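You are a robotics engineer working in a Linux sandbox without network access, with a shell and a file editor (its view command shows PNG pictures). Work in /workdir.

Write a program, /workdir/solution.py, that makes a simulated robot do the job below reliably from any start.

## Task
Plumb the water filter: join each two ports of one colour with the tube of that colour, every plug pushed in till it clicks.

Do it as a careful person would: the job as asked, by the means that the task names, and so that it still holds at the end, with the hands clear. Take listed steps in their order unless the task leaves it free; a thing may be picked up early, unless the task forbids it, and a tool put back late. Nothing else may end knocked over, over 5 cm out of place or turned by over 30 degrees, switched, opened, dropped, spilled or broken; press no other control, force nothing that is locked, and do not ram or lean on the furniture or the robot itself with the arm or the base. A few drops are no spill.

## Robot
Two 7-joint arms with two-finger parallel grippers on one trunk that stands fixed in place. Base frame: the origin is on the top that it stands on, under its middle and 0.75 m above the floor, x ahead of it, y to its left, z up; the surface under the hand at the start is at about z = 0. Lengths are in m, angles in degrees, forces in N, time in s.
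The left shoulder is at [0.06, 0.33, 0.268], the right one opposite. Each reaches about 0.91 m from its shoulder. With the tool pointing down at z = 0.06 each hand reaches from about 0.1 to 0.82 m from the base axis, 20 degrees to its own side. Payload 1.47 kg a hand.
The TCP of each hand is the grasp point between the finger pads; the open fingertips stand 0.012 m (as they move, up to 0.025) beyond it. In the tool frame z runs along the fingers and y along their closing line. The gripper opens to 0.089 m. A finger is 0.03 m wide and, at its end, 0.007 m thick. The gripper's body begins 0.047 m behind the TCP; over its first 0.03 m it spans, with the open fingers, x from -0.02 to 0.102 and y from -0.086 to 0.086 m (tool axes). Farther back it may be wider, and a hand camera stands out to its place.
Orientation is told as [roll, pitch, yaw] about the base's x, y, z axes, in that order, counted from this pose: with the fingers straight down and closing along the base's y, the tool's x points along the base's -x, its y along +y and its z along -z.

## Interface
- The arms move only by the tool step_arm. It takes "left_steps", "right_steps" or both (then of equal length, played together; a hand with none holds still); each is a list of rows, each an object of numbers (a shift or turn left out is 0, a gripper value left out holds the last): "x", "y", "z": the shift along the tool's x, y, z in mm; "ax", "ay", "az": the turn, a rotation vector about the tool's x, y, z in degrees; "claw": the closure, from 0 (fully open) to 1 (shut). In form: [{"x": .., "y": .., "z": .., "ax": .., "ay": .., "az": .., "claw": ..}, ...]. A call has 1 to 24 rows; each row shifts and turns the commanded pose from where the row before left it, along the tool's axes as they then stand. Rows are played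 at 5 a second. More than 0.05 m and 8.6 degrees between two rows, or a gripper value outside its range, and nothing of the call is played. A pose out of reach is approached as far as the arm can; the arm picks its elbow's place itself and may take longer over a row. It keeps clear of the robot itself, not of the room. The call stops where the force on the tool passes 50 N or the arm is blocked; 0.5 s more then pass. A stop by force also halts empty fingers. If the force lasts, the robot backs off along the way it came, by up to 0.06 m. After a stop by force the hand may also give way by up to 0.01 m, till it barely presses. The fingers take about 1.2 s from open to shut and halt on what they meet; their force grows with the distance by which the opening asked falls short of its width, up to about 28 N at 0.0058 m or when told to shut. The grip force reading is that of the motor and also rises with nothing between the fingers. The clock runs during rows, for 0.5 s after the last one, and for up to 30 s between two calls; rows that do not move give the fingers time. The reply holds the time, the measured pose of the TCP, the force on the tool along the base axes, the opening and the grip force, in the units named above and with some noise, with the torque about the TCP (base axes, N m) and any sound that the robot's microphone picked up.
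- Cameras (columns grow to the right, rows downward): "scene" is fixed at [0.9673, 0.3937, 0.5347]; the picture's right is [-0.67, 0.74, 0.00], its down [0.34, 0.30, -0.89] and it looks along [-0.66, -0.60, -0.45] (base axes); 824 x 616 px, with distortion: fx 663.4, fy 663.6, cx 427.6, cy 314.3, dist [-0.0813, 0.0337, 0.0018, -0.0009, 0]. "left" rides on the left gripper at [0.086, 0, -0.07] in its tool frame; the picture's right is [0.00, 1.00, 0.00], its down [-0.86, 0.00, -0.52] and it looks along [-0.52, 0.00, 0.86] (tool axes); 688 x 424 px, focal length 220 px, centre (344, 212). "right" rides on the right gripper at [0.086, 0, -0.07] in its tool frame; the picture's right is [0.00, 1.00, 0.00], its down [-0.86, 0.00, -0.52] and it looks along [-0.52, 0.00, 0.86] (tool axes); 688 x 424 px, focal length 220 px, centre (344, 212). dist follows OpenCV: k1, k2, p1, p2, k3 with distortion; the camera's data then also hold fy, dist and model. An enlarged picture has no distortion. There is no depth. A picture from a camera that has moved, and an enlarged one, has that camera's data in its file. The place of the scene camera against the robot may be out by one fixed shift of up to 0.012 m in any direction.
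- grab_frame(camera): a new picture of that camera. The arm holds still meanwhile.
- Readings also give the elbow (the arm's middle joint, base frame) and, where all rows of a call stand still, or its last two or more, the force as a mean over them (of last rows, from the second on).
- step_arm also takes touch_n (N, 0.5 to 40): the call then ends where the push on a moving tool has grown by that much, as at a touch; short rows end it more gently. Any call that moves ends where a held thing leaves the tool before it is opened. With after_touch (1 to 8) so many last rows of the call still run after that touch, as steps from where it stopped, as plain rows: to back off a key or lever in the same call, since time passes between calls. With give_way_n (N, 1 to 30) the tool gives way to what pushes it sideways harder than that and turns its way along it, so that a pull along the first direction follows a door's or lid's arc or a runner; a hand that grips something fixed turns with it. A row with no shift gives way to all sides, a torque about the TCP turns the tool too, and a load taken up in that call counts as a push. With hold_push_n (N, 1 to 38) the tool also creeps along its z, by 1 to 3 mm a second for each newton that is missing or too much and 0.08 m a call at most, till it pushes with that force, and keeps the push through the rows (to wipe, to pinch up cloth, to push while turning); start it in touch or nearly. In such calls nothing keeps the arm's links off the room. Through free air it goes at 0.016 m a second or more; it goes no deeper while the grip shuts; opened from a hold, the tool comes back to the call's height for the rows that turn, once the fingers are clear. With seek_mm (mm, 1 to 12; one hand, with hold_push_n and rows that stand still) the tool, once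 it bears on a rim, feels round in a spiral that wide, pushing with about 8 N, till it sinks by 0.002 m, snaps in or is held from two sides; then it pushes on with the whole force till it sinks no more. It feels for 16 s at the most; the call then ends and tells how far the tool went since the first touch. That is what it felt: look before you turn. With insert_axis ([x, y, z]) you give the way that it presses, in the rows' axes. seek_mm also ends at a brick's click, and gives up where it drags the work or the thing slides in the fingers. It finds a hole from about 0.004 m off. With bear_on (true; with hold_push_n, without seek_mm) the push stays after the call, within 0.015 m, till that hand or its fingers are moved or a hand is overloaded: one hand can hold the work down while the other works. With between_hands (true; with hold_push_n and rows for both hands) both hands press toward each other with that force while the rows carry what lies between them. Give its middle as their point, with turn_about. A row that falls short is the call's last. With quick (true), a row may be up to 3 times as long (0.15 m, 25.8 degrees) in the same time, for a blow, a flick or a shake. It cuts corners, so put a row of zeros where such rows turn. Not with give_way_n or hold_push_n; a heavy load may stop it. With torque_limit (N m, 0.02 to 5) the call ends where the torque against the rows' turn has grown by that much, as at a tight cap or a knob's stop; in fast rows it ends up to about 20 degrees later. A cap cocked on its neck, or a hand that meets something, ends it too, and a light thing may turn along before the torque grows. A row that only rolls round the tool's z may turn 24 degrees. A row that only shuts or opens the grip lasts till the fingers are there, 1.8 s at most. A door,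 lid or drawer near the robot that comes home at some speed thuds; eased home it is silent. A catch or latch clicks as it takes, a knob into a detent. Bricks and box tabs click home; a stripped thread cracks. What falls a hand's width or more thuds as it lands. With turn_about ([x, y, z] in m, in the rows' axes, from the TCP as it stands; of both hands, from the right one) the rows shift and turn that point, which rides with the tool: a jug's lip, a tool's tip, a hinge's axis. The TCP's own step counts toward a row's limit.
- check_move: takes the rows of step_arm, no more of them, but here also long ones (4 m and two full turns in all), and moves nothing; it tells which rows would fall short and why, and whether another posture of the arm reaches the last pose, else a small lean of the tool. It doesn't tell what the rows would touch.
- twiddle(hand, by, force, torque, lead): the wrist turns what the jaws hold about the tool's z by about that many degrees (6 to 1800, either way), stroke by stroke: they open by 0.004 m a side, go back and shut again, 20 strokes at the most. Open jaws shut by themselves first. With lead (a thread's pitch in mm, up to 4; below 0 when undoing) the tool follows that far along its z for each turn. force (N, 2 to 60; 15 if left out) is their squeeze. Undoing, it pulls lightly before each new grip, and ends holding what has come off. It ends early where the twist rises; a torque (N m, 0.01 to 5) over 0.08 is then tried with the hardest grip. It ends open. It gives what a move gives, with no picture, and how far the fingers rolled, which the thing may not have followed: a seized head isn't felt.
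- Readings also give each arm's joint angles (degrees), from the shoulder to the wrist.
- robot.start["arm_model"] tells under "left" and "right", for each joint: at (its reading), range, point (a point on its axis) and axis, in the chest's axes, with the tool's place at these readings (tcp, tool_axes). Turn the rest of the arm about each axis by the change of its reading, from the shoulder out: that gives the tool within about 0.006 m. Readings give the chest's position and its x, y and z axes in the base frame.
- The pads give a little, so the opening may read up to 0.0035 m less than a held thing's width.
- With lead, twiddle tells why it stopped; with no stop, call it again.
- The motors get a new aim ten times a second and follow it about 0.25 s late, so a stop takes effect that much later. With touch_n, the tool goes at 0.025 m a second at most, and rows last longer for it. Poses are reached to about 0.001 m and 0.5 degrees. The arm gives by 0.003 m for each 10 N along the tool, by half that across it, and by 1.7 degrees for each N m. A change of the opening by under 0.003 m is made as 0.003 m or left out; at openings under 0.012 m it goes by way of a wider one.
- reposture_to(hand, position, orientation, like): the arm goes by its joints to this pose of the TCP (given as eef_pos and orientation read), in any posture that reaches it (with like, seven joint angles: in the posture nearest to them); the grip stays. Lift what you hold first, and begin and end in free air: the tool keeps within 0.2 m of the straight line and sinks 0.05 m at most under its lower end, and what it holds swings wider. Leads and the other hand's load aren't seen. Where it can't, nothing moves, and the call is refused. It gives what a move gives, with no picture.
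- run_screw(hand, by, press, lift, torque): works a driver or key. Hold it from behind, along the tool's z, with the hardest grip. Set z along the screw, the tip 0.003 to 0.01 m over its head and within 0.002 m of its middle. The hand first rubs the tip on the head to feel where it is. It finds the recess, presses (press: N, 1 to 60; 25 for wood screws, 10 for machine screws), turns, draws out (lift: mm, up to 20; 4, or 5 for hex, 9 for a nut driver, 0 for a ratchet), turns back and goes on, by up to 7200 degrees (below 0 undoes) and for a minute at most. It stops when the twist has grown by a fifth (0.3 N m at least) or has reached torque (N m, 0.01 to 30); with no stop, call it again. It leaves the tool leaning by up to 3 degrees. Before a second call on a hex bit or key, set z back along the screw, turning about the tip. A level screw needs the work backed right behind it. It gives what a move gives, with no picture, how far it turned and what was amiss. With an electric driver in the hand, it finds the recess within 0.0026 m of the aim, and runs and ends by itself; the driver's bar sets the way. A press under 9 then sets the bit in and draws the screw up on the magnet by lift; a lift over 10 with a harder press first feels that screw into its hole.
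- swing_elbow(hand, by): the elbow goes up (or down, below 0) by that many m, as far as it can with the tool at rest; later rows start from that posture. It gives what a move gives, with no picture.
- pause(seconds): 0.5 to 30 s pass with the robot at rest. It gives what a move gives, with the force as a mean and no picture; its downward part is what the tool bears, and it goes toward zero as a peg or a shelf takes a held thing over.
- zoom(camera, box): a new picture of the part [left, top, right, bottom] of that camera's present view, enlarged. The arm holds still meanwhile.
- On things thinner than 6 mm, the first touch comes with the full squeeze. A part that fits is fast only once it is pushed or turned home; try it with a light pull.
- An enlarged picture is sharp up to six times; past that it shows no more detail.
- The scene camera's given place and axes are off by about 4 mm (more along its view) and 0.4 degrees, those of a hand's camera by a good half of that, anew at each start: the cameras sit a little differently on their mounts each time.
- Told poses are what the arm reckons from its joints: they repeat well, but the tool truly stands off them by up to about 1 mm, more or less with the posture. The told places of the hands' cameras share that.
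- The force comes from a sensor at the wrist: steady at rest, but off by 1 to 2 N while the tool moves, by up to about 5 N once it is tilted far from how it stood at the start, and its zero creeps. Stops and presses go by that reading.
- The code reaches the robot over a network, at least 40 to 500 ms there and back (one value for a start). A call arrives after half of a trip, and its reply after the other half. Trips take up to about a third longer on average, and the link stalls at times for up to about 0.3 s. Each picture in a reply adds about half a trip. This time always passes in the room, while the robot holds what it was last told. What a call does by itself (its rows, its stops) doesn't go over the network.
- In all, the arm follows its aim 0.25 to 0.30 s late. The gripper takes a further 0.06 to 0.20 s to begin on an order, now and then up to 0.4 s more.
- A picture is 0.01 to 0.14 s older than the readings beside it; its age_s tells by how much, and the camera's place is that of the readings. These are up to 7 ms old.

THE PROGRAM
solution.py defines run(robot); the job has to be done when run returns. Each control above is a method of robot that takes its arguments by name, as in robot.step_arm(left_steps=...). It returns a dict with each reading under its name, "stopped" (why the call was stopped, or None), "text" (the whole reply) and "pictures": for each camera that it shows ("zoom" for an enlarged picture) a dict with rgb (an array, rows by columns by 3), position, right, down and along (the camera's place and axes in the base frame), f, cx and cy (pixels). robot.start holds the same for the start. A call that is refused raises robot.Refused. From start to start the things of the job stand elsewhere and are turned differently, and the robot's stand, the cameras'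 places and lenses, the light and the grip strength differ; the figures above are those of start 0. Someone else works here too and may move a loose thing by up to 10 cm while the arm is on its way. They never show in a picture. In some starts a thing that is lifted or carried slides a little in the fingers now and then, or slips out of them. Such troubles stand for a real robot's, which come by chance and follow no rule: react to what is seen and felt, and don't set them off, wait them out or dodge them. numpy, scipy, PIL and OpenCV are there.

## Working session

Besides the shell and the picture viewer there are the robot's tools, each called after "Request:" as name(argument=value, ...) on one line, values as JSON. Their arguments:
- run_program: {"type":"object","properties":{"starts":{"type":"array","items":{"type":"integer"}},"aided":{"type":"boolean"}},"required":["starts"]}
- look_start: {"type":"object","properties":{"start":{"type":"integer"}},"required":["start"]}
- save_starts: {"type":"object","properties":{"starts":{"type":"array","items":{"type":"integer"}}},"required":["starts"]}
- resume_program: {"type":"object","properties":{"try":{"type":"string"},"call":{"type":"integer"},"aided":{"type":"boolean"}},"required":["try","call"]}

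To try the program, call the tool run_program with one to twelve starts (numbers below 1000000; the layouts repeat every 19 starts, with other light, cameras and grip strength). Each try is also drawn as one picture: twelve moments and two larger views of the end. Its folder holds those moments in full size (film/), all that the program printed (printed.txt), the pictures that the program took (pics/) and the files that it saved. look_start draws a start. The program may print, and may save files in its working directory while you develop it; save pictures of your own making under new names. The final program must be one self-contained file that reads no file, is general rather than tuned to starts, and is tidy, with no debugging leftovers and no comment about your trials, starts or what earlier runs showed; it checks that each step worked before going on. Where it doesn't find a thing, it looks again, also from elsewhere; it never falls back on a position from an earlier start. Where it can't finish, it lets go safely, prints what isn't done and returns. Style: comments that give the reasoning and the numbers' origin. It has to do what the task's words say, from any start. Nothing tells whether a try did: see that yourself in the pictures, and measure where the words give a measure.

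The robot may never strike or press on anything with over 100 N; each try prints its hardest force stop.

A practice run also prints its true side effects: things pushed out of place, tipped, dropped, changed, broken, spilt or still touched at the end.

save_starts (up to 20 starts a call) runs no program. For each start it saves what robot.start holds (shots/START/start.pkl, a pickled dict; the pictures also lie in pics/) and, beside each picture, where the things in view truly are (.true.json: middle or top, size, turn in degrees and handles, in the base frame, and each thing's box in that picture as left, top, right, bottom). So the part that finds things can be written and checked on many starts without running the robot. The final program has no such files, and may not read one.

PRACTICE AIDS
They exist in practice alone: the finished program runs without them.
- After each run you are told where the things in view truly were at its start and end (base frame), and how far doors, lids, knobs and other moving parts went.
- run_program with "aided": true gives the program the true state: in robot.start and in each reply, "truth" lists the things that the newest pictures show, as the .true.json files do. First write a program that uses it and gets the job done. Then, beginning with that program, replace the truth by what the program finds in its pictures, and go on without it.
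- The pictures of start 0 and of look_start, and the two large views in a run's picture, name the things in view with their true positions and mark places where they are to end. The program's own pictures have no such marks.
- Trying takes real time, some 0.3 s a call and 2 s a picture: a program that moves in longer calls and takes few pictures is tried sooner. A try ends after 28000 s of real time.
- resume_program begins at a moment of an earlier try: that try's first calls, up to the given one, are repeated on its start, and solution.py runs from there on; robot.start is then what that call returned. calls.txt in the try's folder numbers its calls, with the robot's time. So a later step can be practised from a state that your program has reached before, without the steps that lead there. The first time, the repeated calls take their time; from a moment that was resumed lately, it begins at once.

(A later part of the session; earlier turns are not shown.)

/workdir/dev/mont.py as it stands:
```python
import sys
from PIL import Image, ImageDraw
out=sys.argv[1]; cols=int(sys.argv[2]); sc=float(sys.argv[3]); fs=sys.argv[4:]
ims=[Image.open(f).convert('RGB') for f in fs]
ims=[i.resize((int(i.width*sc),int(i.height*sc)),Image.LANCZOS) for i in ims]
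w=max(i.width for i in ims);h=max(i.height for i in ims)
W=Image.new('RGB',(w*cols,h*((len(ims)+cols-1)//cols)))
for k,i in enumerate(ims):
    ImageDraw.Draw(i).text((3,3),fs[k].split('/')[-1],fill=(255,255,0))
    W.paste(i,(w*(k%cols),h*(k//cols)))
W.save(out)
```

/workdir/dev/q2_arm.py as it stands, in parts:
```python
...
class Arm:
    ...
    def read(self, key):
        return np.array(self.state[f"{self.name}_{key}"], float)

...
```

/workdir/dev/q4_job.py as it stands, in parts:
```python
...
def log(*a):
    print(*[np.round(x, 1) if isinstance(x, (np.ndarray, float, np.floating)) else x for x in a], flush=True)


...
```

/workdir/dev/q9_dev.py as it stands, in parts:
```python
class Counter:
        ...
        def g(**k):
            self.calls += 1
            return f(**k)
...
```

View /tmp/m110.png

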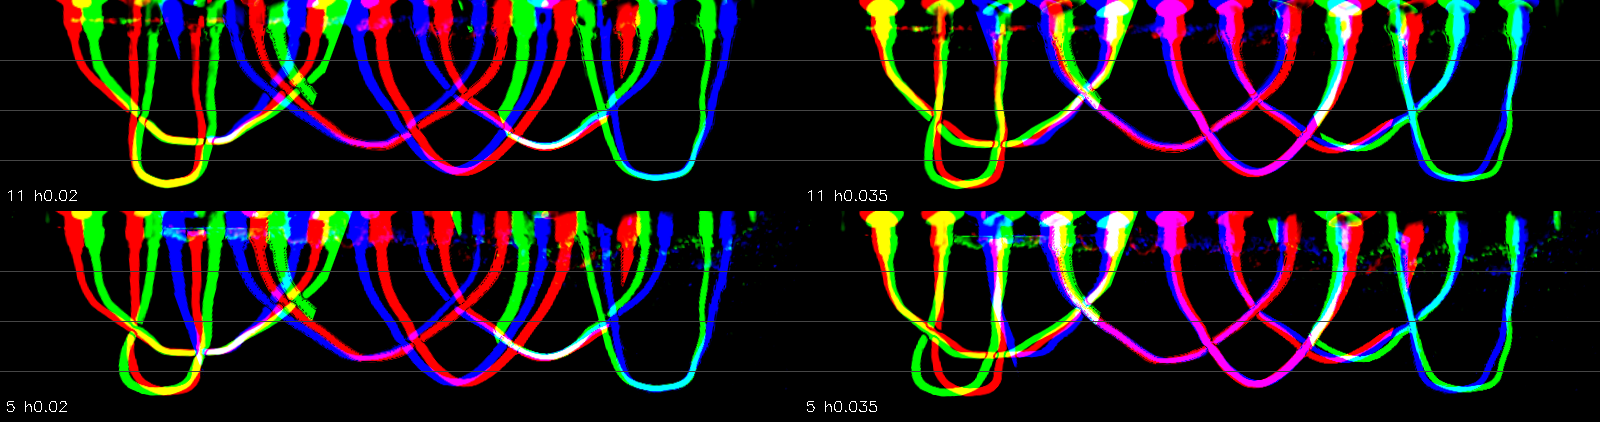

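```bash
cd /workdir && python3 - <<'EOF'
import re,glob
import numpy as np
rows=[]
for f in sorted(glob.glob('runs/015_start*/log.txt')):
    txt=open(f).read()
    for blk in re.split(r'\nt=',txt)[1:]:
        m=re.search(r'>> (?!tug)(.*)',blk)
        c=re.search(r'close (\w) d(\S+) s(\S+) a(\S+) q(\S+) z (\S+) pitch (\S+) seen \[\s*(\S+)\s+(\S+)\s*\] clutter (\S+)',blk)
        if not(m and c): continue
        dn=re.search(r'down (\w+) \[\s*\S+\s+\S+\s+(\S+?)\s*\]',blk); g=re.search(r'gap (\S+) held',blk)
        ih=re.search(r'tip moved \[\s*(\S+)\s+(\S+)\s+(\S+?)\s*\] match (\d+)',blk); bad=re.findall(r'!! (.{0,22})',blk)
        fail=blk.count('FAILED')
        odd=abs(float(c[7]))>7 or float(c[10])>8 or bad or fail or (ih and max(abs(float(ih[k])) for k in (1,2,3))>2.2)
        rows.append(odd)
        if odd: print(f[14:16].strip('/'),blk[:4].split()[0],c[1],'q',c[5],'z',c[6],'p',c[7],'seen',c[8],c[9],'cl',c[10],'dn',dn and dn[2],'g',g and g[1],'tip',ih and ih.groups(),'F'*fail,bad[:1] or '')
print(len(rows))
EOF
grep -h -A4 ">> tug" runs/015_start{10,3}/log.txt | grep -E "close|gap|down" | paste - - - | sed 's/  */ /g' | cut -c1-150 | head -12; grep -h "push.*\*" runs/015*/log.txt | sed -E 's/.* ([0-9.]+):([0-9]+) ([0-9.]+):(-?[0-9]+)\* side.*/\2 \3/' | awk '{printf "%s/%s ",$1,$2}' | cut -c1-900
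```

```text
10 386 y q 0.92 z 8.3 p -4.6 seen 92.7 89.9 cl 32.1 dn 14. g None tip None  ['a finger came down on ']
10 406 y q 0.92 z 8.7 p 4.8 seen 97.1 85.2 cl 33.2 dn 10.9 g None tip None  ['a finger came down on ']
10 528 y q 0.65 z 6.4 p 1.9 seen 38.3 0. cl 14.4 dn 0.6 g 14.5 tip None  ['stopped in row 6 (righ']
10 604 y q 0.87 z 7.4 p 1.9 seen 73.7 85.7 cl 16.7 dn None g None tip None  ['something is in the wa']
10 1019 r q 0.97 z 6.1 p -0.4 seen 95.7 84.4 cl 0.0 dn 2. g 14.8 tip ('0.1', '-0.3', '-0.1', '93') F 
10 1115 r q 0.85 z 26.6 p 8.7 seen 91.7 72. cl 10.1 dn -2. g 14.8 tip ('-0.8', '1.5', '0.5', '93')  
11 356 y q 0.62 z 7.0 p 2.1 seen 32.2 29.7 cl 17.5 dn 0.1 g 14.4 tip None  ['something is in the wa']
11 711 g q 0.97 z 6.7 p -3.0 seen 96.1 90. cl 0.0 dn 2.1 g 15.2 tip ('1.2', '1.2', '-0.8', '94') F 
11 924 r q 0.93 z 20.1 p 7.1 seen 93.3 89.2 cl 7.8 dn -2. g 14.9 tip ('1.3', '1.', '-0.9', '96')  
13 335 b q 0.93 z 13.4 p -0.7 seen 97.1 79.6 cl 37.3 dn 7.2 g None tip None  ['a finger came down on ']
13 382 b q 0.92 z 7.7 p -0.5 seen 98.1 81.2 cl 30.6 dn 11.7 g None tip None  ['a finger came down on ']
13 401 b q 0.92 z 7.4 p -3.1 seen 98.4 73. cl 31.6 dn 11.7 g None tip None  ['a finger came down on ']
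13 620 r q 0.84 z 24.8 p 14.8 seen 93.6 86.3 cl 8.4 dn -1. g 15.0 tip ('0.2', '-0.3', '-0.2', '93')  
13 901 y q 0.88 z 36.4 p -17.1 seen 96.4 77.8 cl 11.8 dn -1.4 g 15.0 tip None  
13 946 y q 0.77 z 11.1 p 16.2 seen 83.9 79.2 cl 4.5 dn -1.5 g 13.9 tip ('0.6', '-1.5', '-0.4', '96')  
13 1016 y q 0.92 z 10.4 p 0.5 seen 94. 74.9 cl 0.3 dn -2.1 g 13.6 tip None  ['stopped in row 2 (left']
13 1051 y q 0.92 z 9.8 p 10.3 seen 96.1 80.4 cl 0.7 dn -1.6 g 13.3 tip ('-0.', '-1.5', '0.', '94')  
13 1105 g q 0.81 z 10.2 p 14.2 seen 87.1 64.7 cl 0.6 dn -0.8 g 14.3 tip ('-1.3', '0.5', '0.9', '85')  
13 1162 g q 0.82 z 7.5 p 7.5 seen 61.9 90.2 cl 1.6 dn None g None tip None  ['something is in the wa']
13 1206 g q 0.79 z 10.0 p 14.1 seen 78.3 73.9 cl 20.5 dn 11.6 g None tip None  ['a finger came down on ']
13 1251 g q 0.77 z 6.2 p 1.8 seen 58.8 90.2 cl 8.0 dn 19.8 g None tip None  ['a finger came down on ']
14 180 o q 0.56 z 7.4 p -1.0 seen 55. 87.5 cl 0.0 dn 0.9 g 14.8 tip ('0.6', '0.3', '-0.4', '95') F 
14 427 b q 0.97 z 6.7 p -1.6 seen 96.5 88.9 cl 0.0 dn 1.6 g 14.0 tip None  ['stopped in row 3 (righ']
14 466 b q 0.93 z 7.7 p -7.4 seen 95.9 90.7 cl 0.8 dn 2.3 g 14.0 tip None  ['stopped in row 1 (righ']
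14 590 p q 0.97 z 7.2 p 0.2 seen 93.2 89.7 cl 0.0 dn 0.7 g 14.8 tip None  ['stopped in row 2 (righ']
14 637 p q 0.80 z 12.6 p 16.9 seen 94.6 85.1 cl 0.7 dn -1.7 g 12.8 tip ('-4.5', '0.1', '3.8', '86') FFF ['stopped in row 3 (righ']
2 506 r q 0.94 z 9.2 p 12.1 seen 95.8 86.7 cl 0.0 dn -1.6 g 14.9 tip None  
2 547 r q 0.92 z 10.4 p 12.1 seen 96.5 86.3 cl 0.0 dn -1.7 g 14.9 tip None  
2 587 r q 0.94 z 10.0 p 12.1 seen 96.7 86. cl 0.0 dn -1.6 g 14.9 tip None  
2 628 r q 0.89 z 10.5 p 12.4 seen 96.2 86.7 cl 0.0 dn -1.3 g 14.9 tip None  
2 669 r q 0.92 z 10.4 p 12.3 seen 96. 87.1 cl 0.0 dn -1.9 g 14.9 tip None  
2 710 g q 0.84 z 8.0 p 0.5 seen 95.4 13.2 cl 0.0 dn 13.3 g None tip None  ['a finger came down on ']
2 730 g q 0.77 z 7.7 p 0.7 seen 93.5 24.3 cl 1.1 dn 13.6 g None tip None  ['a finger came down on ']
2 829 g q 0.80 z 6.5 p -0.0 seen 74.3 56.3 cl 12.9 dn 19.6 g None tip None  ['a finger came down on ']
2 1015 g q 0.80 z 6.0 p -0.1 seen 67.5 90. cl 28.1 dn 16.4 g None tip None  ['a finger came down on ']
3 484 b q 0.95 z 7.8 p 1.9 seen 93. 74.7 cl 0.7 dn -0.6 g 14.7 tip None  ['stopped in row 13 (lef']
3 717 p q 0.95 z 9.1 p 0.3 seen 96.1 90.8 cl 0.1 dn -1.8 g 14.4 tip None  ['stopped in row 1 (righ']
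3 756 p q 0.96 z 8.8 p -12.2 seen 93.6 88.2 cl 11.2 dn None g None tip None  ['something is in the wa']
3 772 p q 0.96 z 10.7 p -20.2 seen 92.4 85.8 cl 6.5 dn 25.6 g None tip None  ['a finger came down on ']
3 945 y q 0.91 z 25.7 p 7.9 seen 96.2 83.2 cl 8.3 dn 16.2 g None tip None  ['a finger came down on ']
3 1008 y q 0.90 z 27.3 p -11.0 seen 96.5 83.7 cl 3.3 dn -2.5 g 15.3 tip ('1.7', '-0.4', '-1.2', '96')  
3 1082 y q 0.70 z 7.2 p 2.5 seen 42.1 14.1 cl 14.8 dn 27.1 g None tip None  ['a finger came down on ']
3 1099 y q 0.69 z 7.2 p 2.3 seen 39.6 15.4 cl 14.8 dn 23.8 g None tip None  ['a finger came down on ']
3 1211 r q 0.98 z 7.1 p 0.3 seen 97.5 87.7 cl 2.3 dn 0.3 g 14.7 tip ('0.4', '0.2', '-0.3', '93') FF 
3 1303 r q 0.80 z 11.7 p 17.5 seen 92.5 78.1 cl 0.0 dn -1.3 g 14.7 tip ('1.', '-0.3', '-0.7', '94')  
5 130 o q 0.93 z 6.0 p 0.2 seen 90.9 85.9 cl 15.7 dn 7.8 g None tip None  ['a finger came down on ']
5 149 o q 0.97 z 6.1 p -0.5 seen 96. 87.2 cl 20.7 dn 5.5 g None tip None  ['a finger came down on ']
5 700 y q 0.64 z 6.5 p 2.0 seen 35.3 0.2 cl 13.3 dn 0.7 g 14.3 tip None  ['the fingers do not hol']
5 726 y q 0.77 z 6.9 p 1.1 seen 42.1 87.9 cl 13.7 dn None g None tip None  ['something is in the wa']
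5 741 y q 0.75 z 6.9 p 1.4 seen 40.9 88. cl 12.5 dn None g None tip None  ['something is in the wa']
5 1057 r q 0.77 z 13.4 p 17.9 seen 93.9 81.8 cl 1.5 dn -1.2 g 14.8 tip ('0.6', '-0.7', '-0.5', '94')  
9 531 r q 0.82 z 18.3 p 15.9 seen 92.8 87.3 cl 2.3 dn -1.5 g 14.8 tip ('0.8', '1.1', '-0.6', '95')  
9 575 o q 0.91 z 9.9 p 10.7 seen 96.4 78.7 cl 27.9 dn 12.3 g None tip None  ['a finger came down on ']
9 592 o q 0.76 z 8.6 p -0.2 seen 85.8 12. cl 1.2 dn 12.8 g None tip None  ['a finger came down on ']
9 609 o q 0.79 z 9.0 p 1.9 seen 87.7 26.6 cl 1.6 dn 13.9 g None tip None  ['a finger came down on ']
9 653 o q 0.98 z 8.6 p 0.0 seen 97.9 80.2 cl 0.0 dn -0.9 g 14.8 tip ('1.1', '0.9', '-0.7', '96') F 
9 852 y q 0.61 z 5.9 p 0.3 seen 37.5 17. cl 9.8 dn 1.9 g 13.9 tip None  ['the fingers do not hol']
165
 close y d125 s55 a6 q0.99 z 2.8	 down True [-0.3 -0.4 -0.1] z 25.4 [-0.1 -0.4 0.6]	 gap 5.6
 close y d125 s-269 a29 q0.95 z 6.8	 down True [-0.2 0.6 8.4] z 33.9 [-1. -1.2 1.7]	 gap 2.0
 close y d128 s-270 a21 q0.95 z 2.8	 down True [ 0.9 -1.2 -0.2] z 25.3 [ 0.3 -0.8 0.7]	 gap 5.6
 close y d121 s-279 a29 q0.93 z 2.8	 down True [ 0.4 0.1 -0.3] z 25.2 [ 0. -0.7 0.7]	 gap 5.6
 close y d111 s-287 a36 q0.96 z 6.8	 down True [-0.6 -0.3 0.1] z 25.6 [-0.2 -0.8 1.6]	 gap 5.6
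 close y d99 s-299 a36 q1.00 z 6.8	 down True [-0.2 0.5 0.7] z 26.2 [ 0. -0.8 2.3]	 gap 5.6
 close r d86 s16 a29 q0.81 z 22.8	 down False [-0.3 0.2 -1.7] z 34.6 [ 0.7 -0.6 0.2]	 gap 5.3
 close p d79 s269 a-16 q1.00 z 2.8	 down True [-0.2 1.3 -0.3] z 25.2 [-0.2 0.5 -0.2]	 gap 5.7
 close p d71 s280 a-16 q0.99 z 6.8	 down True [-0.1 -0.3 -0.4] z 25.1 [0.1 0.3 0.2]	 gap 5.7
 close p d79 s275 a-16 q1.00 z 6.8	 down True [-0.4 0.6 -0.5] z 25.0 [-0.2 0.2 0.2]	 gap 5.7
 close y d122 s-280 a29 q0.92 z 2.8	 down True [ 0.1 -0.2 -0.2] z 25.3 [-0.4 -0.1 0.6]	 gap 5.7
15/13.8 15/13.6 24/13.6 15/12.6 16/13.1 14/13.7 14/12.8 14/15.7 15/14.5 14/13.4 15/13.4 15/15.4 25/15.3 15/12.6 14/13.9 15/14.7 14/13.9 22/14.1 16/13.4 21/14.7 20/14.4 14/15.6 14/12.6 14/12.7 16/13.9 15/13.9 14/13.7 14/13.7 14/13.8 15/14.3 15/12.7 14/13.3 27/14.2 13/14.8 15/15.0 24/13.9 24/14.1 15/13.3 19/12.7 13/12.5 18/14.2 15/13.1 14/12.3 17/13.7 15/13.5 14/14.5 16/14.5 15/14.9 21/13.9 15/13.1 18/12.3 15/13.0 13/13.9 14/14.7 15/13.6 18/12.6 12/11.5 14/14.2 15/14.8 15/14.4 12/12.9 15/14.8 19/13.7 24/18.1 14/14.1 14/13.9 21/13.1 14/14.1 16/14.4 18/14.3 18/14.5 14/13.6 15/15.5 14/12.7 18/14.2 16/15.0 26/15.2 16/13.3 
```

```bash
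cd /workdir && cat > /tmp/ord.py <<'EOF'
import numpy as np
from itertools import permutations
pa=lambda p:(p-5.5)*0.058
P=dict(o=(0,4),y=(1,2),g=(3,7),r=(5,8),b=(6,10),p=(9,11))
def arc(a,b):
    half=abs(pa(b)-pa(a))/2; depth=np.sqrt(0.141**2-(0.85*half)**2)
    d=np.linspace(0,0.034+depth,60); u=np.clip((d-0.034)/depth,0,1); w=half*np.sqrt(1-u**(0.116/half))
    m=(pa(a)+pa(b))/2
    pts=np.r_[np.c_[d,m-w],np.c_[d,m+w][::-1]]
    return np.concatenate([np.linspace(p,q,3) for p,q in zip(pts,pts[1:])])
print({k:round(arc(*v)[:,0].max(),3) for k,v in P.items()})
L=np.arange(0.07,0.171,0.005)
def foot(a,b,lat):
    sg=np.sign(b-a); sk=np.radians(np.interp(lat,[.07,.115,.17],[0,32,60])); mid=np.array([0.057,pa(a)+sg*lat]); back=np.array([np.cos(sk),-sg*np.sin(sk)])
    return np.array([mid+back*x for x in(-0.012,0.005,0.022)]+[mid+[0.03,0]])
D={}
for k,(a,b) in P.items():
    for x,y in((a,b),(b,a)):
        D[x]={c:np.array([np.linalg.norm(foot(x,y,l)[:,None]-arc(*P[c]),axis=-1).min() for l in L]) for c in P if c!=k}
res=[]
for o in permutations(P):
    out=[]
    for i,k in enumerate(o):
        best=max((round(min(c,0.06),3),-j,x) for x in P[k] for j,c in enumerate(np.min([D[x][c] for c in o[:i]]+[np.ones(len(L))],0)))
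        out.append((k,best[2],int(L[-best[1]]*1000),int(best[0]*1000)))
    res.append((min(t[3] for t in out),out))
res.sort(key=lambda r:-r[0])
import collections; print(collections.Counter(r[0] for r in res))
for r in res[:3]+res[200:203]+res[-3:]: print(r)
for r in res:
    if ''.join(t[0] for t in r[1]) in('pbrgoy','pbgroy','oybpgr','yopbrg','pbrgyo','oygrbp'): print(r)
EOF
python3 /tmp/ord.py; awk '/^t=180/,/^t=270/' runs/015_start14/log.txt | tail -14 | cut -c1-250;  awk '/^t=1211/,/^t=1303/' runs/015_start3/log.txt | tail -18 | cut -c1-250
```

```text
{'o': np.float64(0.135), 'y': np.float64(0.173), 'g': np.float64(0.135), 'r': np.float64(0.154), 'b': np.float64(0.135), 'p': np.float64(0.166)}
Counter({26: 180, 29: 160, 47: 151, 30: 144, 27: 60, 46: 25})
(47, [('o', 4, 70, 60), ('y', 2, 170, 47), ('g', 7, 70, 60), ('r', 8, 170, 47), ('b', 10, 70, 47), ('p', 9, 115, 60)])
(47, [('o', 4, 70, 60), ('y', 2, 170, 47), ('g', 7, 70, 60), ('b', 10, 70, 60), ('r', 8, 170, 47), ('p', 9, 115, 60)])
(47, [('o', 4, 70, 60), ('y', 2, 170, 47), ('g', 7, 70, 60), ('b', 10, 70, 60), ('p', 9, 115, 60), ('r', 8, 170, 47)])
(30, [('o', 4, 70, 60), ('b', 10, 70, 60), ('r', 8, 170, 47), ('g', 3, 85, 30), ('y', 2, 170, 47), ('p', 9, 115, 60)])
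(30, [('o', 4, 70, 60), ('b', 10, 70, 60), ('r', 8, 170, 47), ('g', 3, 85, 30), ('p', 9, 115, 60), ('y', 2, 170, 47)])
(30, [('o', 4, 70, 60), ('b', 10, 70, 60), ('r', 8, 170, 47), ('p', 9, 115, 60), ('y', 2, 170, 47), ('g', 3, 85, 30)])
(26, [('p', 11, 70, 60), ('r', 8, 70, 60), ('g', 3, 70, 47), ('y', 2, 70, 60), ('b', 10, 85, 26), ('o', 4, 85, 29)])
(26, [('p', 11, 70, 60), ('r', 8, 70, 60), ('g', 3, 70, 47), ('b', 10, 85, 26), ('o', 0, 70, 60), ('y', 2, 170, 47)])
(26, [('p', 11, 70, 60), ('r', 8, 70, 60), ('g', 3, 70, 47), ('b', 10, 85, 26), ('y', 2, 70, 60), ('o', 4, 85, 29)])
(47, [('o', 4, 70, 60), ('y', 2, 170, 47), ('g', 7, 70, 60), ('r', 8, 170, 47), ('b', 10, 70, 47), ('p', 9, 115, 60)])
(47, [('o', 4, 70, 60), ('y', 2, 170, 47), ('b', 10, 70, 60), ('p', 9, 115, 60), ('g', 7, 110, 57), ('r', 8, 170, 47)])
(47, [('p', 11, 70, 60), ('b', 6, 70, 60), ('g', 3, 70, 60), ('r', 8, 170, 47), ('o', 0, 70, 60), ('y', 2, 170, 47)])
(47, [('p', 11, 70, 60), ('b', 6, 70, 60), ('r', 8, 170, 47), ('g', 3, 70, 47), ('o', 0, 70, 60), ('y', 2, 170, 47)])
(30, [('y', 2, 70, 60), ('o', 4, 70, 46), ('p', 11, 70, 60), ('b', 6, 70, 60), ('r', 8, 170, 47), ('g', 3, 85, 30)])
(29, [('p', 11, 70, 60), ('b', 6, 70, 60), ('r', 8, 170, 47), ('g', 3, 70, 47), ('y', 2, 70, 60), ('o', 4, 85, 29)])
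   down True [-2.2  0.5  0.9] z 26.6 [-0.6  0.3  0.7]
   gap 14.8 held [-2.6  0.4 19.6] [-0.4  0.2  0.3]
   filter [323.5  63.3  41.5] 0.1 [10] rms um 48 
   high [-0.5  0.5  0. ] 14.8
   filter [323.4  63.3  41.8] 0.1 [8] rms um 66 
   filter [323.4  63.4  41.6] 0.1 [6] rms um 44 
   in hand [-2.  -0.3 19.9] tip moved [ 0.6  0.3 -0.4] match 95 gap 14.8
   push -0.2:2 -0.1:5 2.3:4 3.2:6 6.7:4 7.2:7 7.7:9 8.2:12 8.1:14 8.3:17 8.5:20 8.9:22 9.2:24 9.3:27 9.5:31 side [30.9 -1.1 -2.4] FAILED
   filter [323.1  63.3  41.5] 0.1 [6] rms um 38 
   in hand [-1.6 -0.  20.2] tip moved [ 0.4 -0.3 -0.3] match 96 gap 14.8
   push -1.1:2 1.7:1 2.4:3 5.9:2 6.3:4 7.1:6 7.6:8 7.8:11 8.2:14 8.5:15 8.6:18 8.8:20 9.0:24 13.9:19* side [19.1  1.3  0.7]
   HOME 4 [ 4.  -1.   0.7]
   filter [324.5  63.4  41.9] 0.1 [9, 9] rms um 579 
t=270 call 169 survey
>> r d89 s526 a-6 q0.99 left cost -0.87 to 8
   close r d90 s526 a-7 q0.98 z 7.1 pitch 0.3 seen [97.5 87.7] clutter 2.3
   down True [ 0.4 -0.1  0.3] z 25.8 [-0.8  0.4  0.2]
   gap 14.7 held [-5.5  0.1 19.1] [-0.3  0.3 -0.4]
   filter [292.9 -52.9  41.1] 0.5 [2] rms um 39 
   high [-0.1  0.3 -1.2] 14.7
   filter [293.2 -51.2  41.6] 0.4 [7] rms um 94 
   filter [293.2 -51.1  41.7] 0.4 [5] rms um 62 
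   in hand [-5.1 -0.2 19.4] tip moved [ 0.4  0.2 -0.3] match 93 gap 14.7
   push -1.9:-0 -0.2:1 0.1:4 0.4:9 side [ 8.7  1.1 -4. ] FAILED
   in hand [-5.7  0.  20.4] tip moved [-0.7 -0.2 -1. ] match 91 gap 14.7
   push -1.8:0 -0.6:2 -0.6:5 -0.6:8 side [ 8.4  1.7 -1.1] FAILED
   filter [293.  -51.   41.6] 0.4 [6] rms um 157 
   in hand [-6.1 -0.5 20.2] tip moved [-0.4  0.5  0.3] match 93 gap 14.7
   push -1.6:0 0.5:0 0.5:4 3.4:5 4.0:4 5.0:6 8.1:4 8.8:7 9.5:10 9.9:12 10.8:14 14.7:10* side [10.2 -0.   0.1]
   HOME 8 [-1.6 -1.8 -4.9]
   filter [294.1 -51.2  40.3] 0.6 [9, 7] rms um 611 
t=1303 call 836 survey
```

```bash
cd /workdir && ls runs/015_start9/film | tail -4; tail -22 runs/015_start9/log.txt | head -12 | cut -c1-200; P=runs/015_start9; python3 dev/mont.py /tmp/m111.png 2 0.9 $(ls $P/film/* | tail -2) $(ls $P/pics/*zoom.png | tail -2)
```

```text
08_570s.png
09_670s.png
10_785s.png
11_904s.png
   shift [ 35.  -60.6] room 30.2
   down False [ 0.1 -0.1 -1.8] z 26.5 [ 0.  -0.1 -0.2]
   gap 5.3
   short [('right', array([-3., -2., -9.]), array([ -5.6,  -6.6, -14.4]))]
Traceback (most recent call last):
  File "solution.py", line 1174, in run
    _run(Counter(robot))
    ~~~~^^^^^^^^^^^^^^^^
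  File "solution.py", line 1154, in run
    Job(robot).plumb()
    ~~~~~~~~~~~~~~~~^^
  File "solution.py", line 1140, in plumb
```

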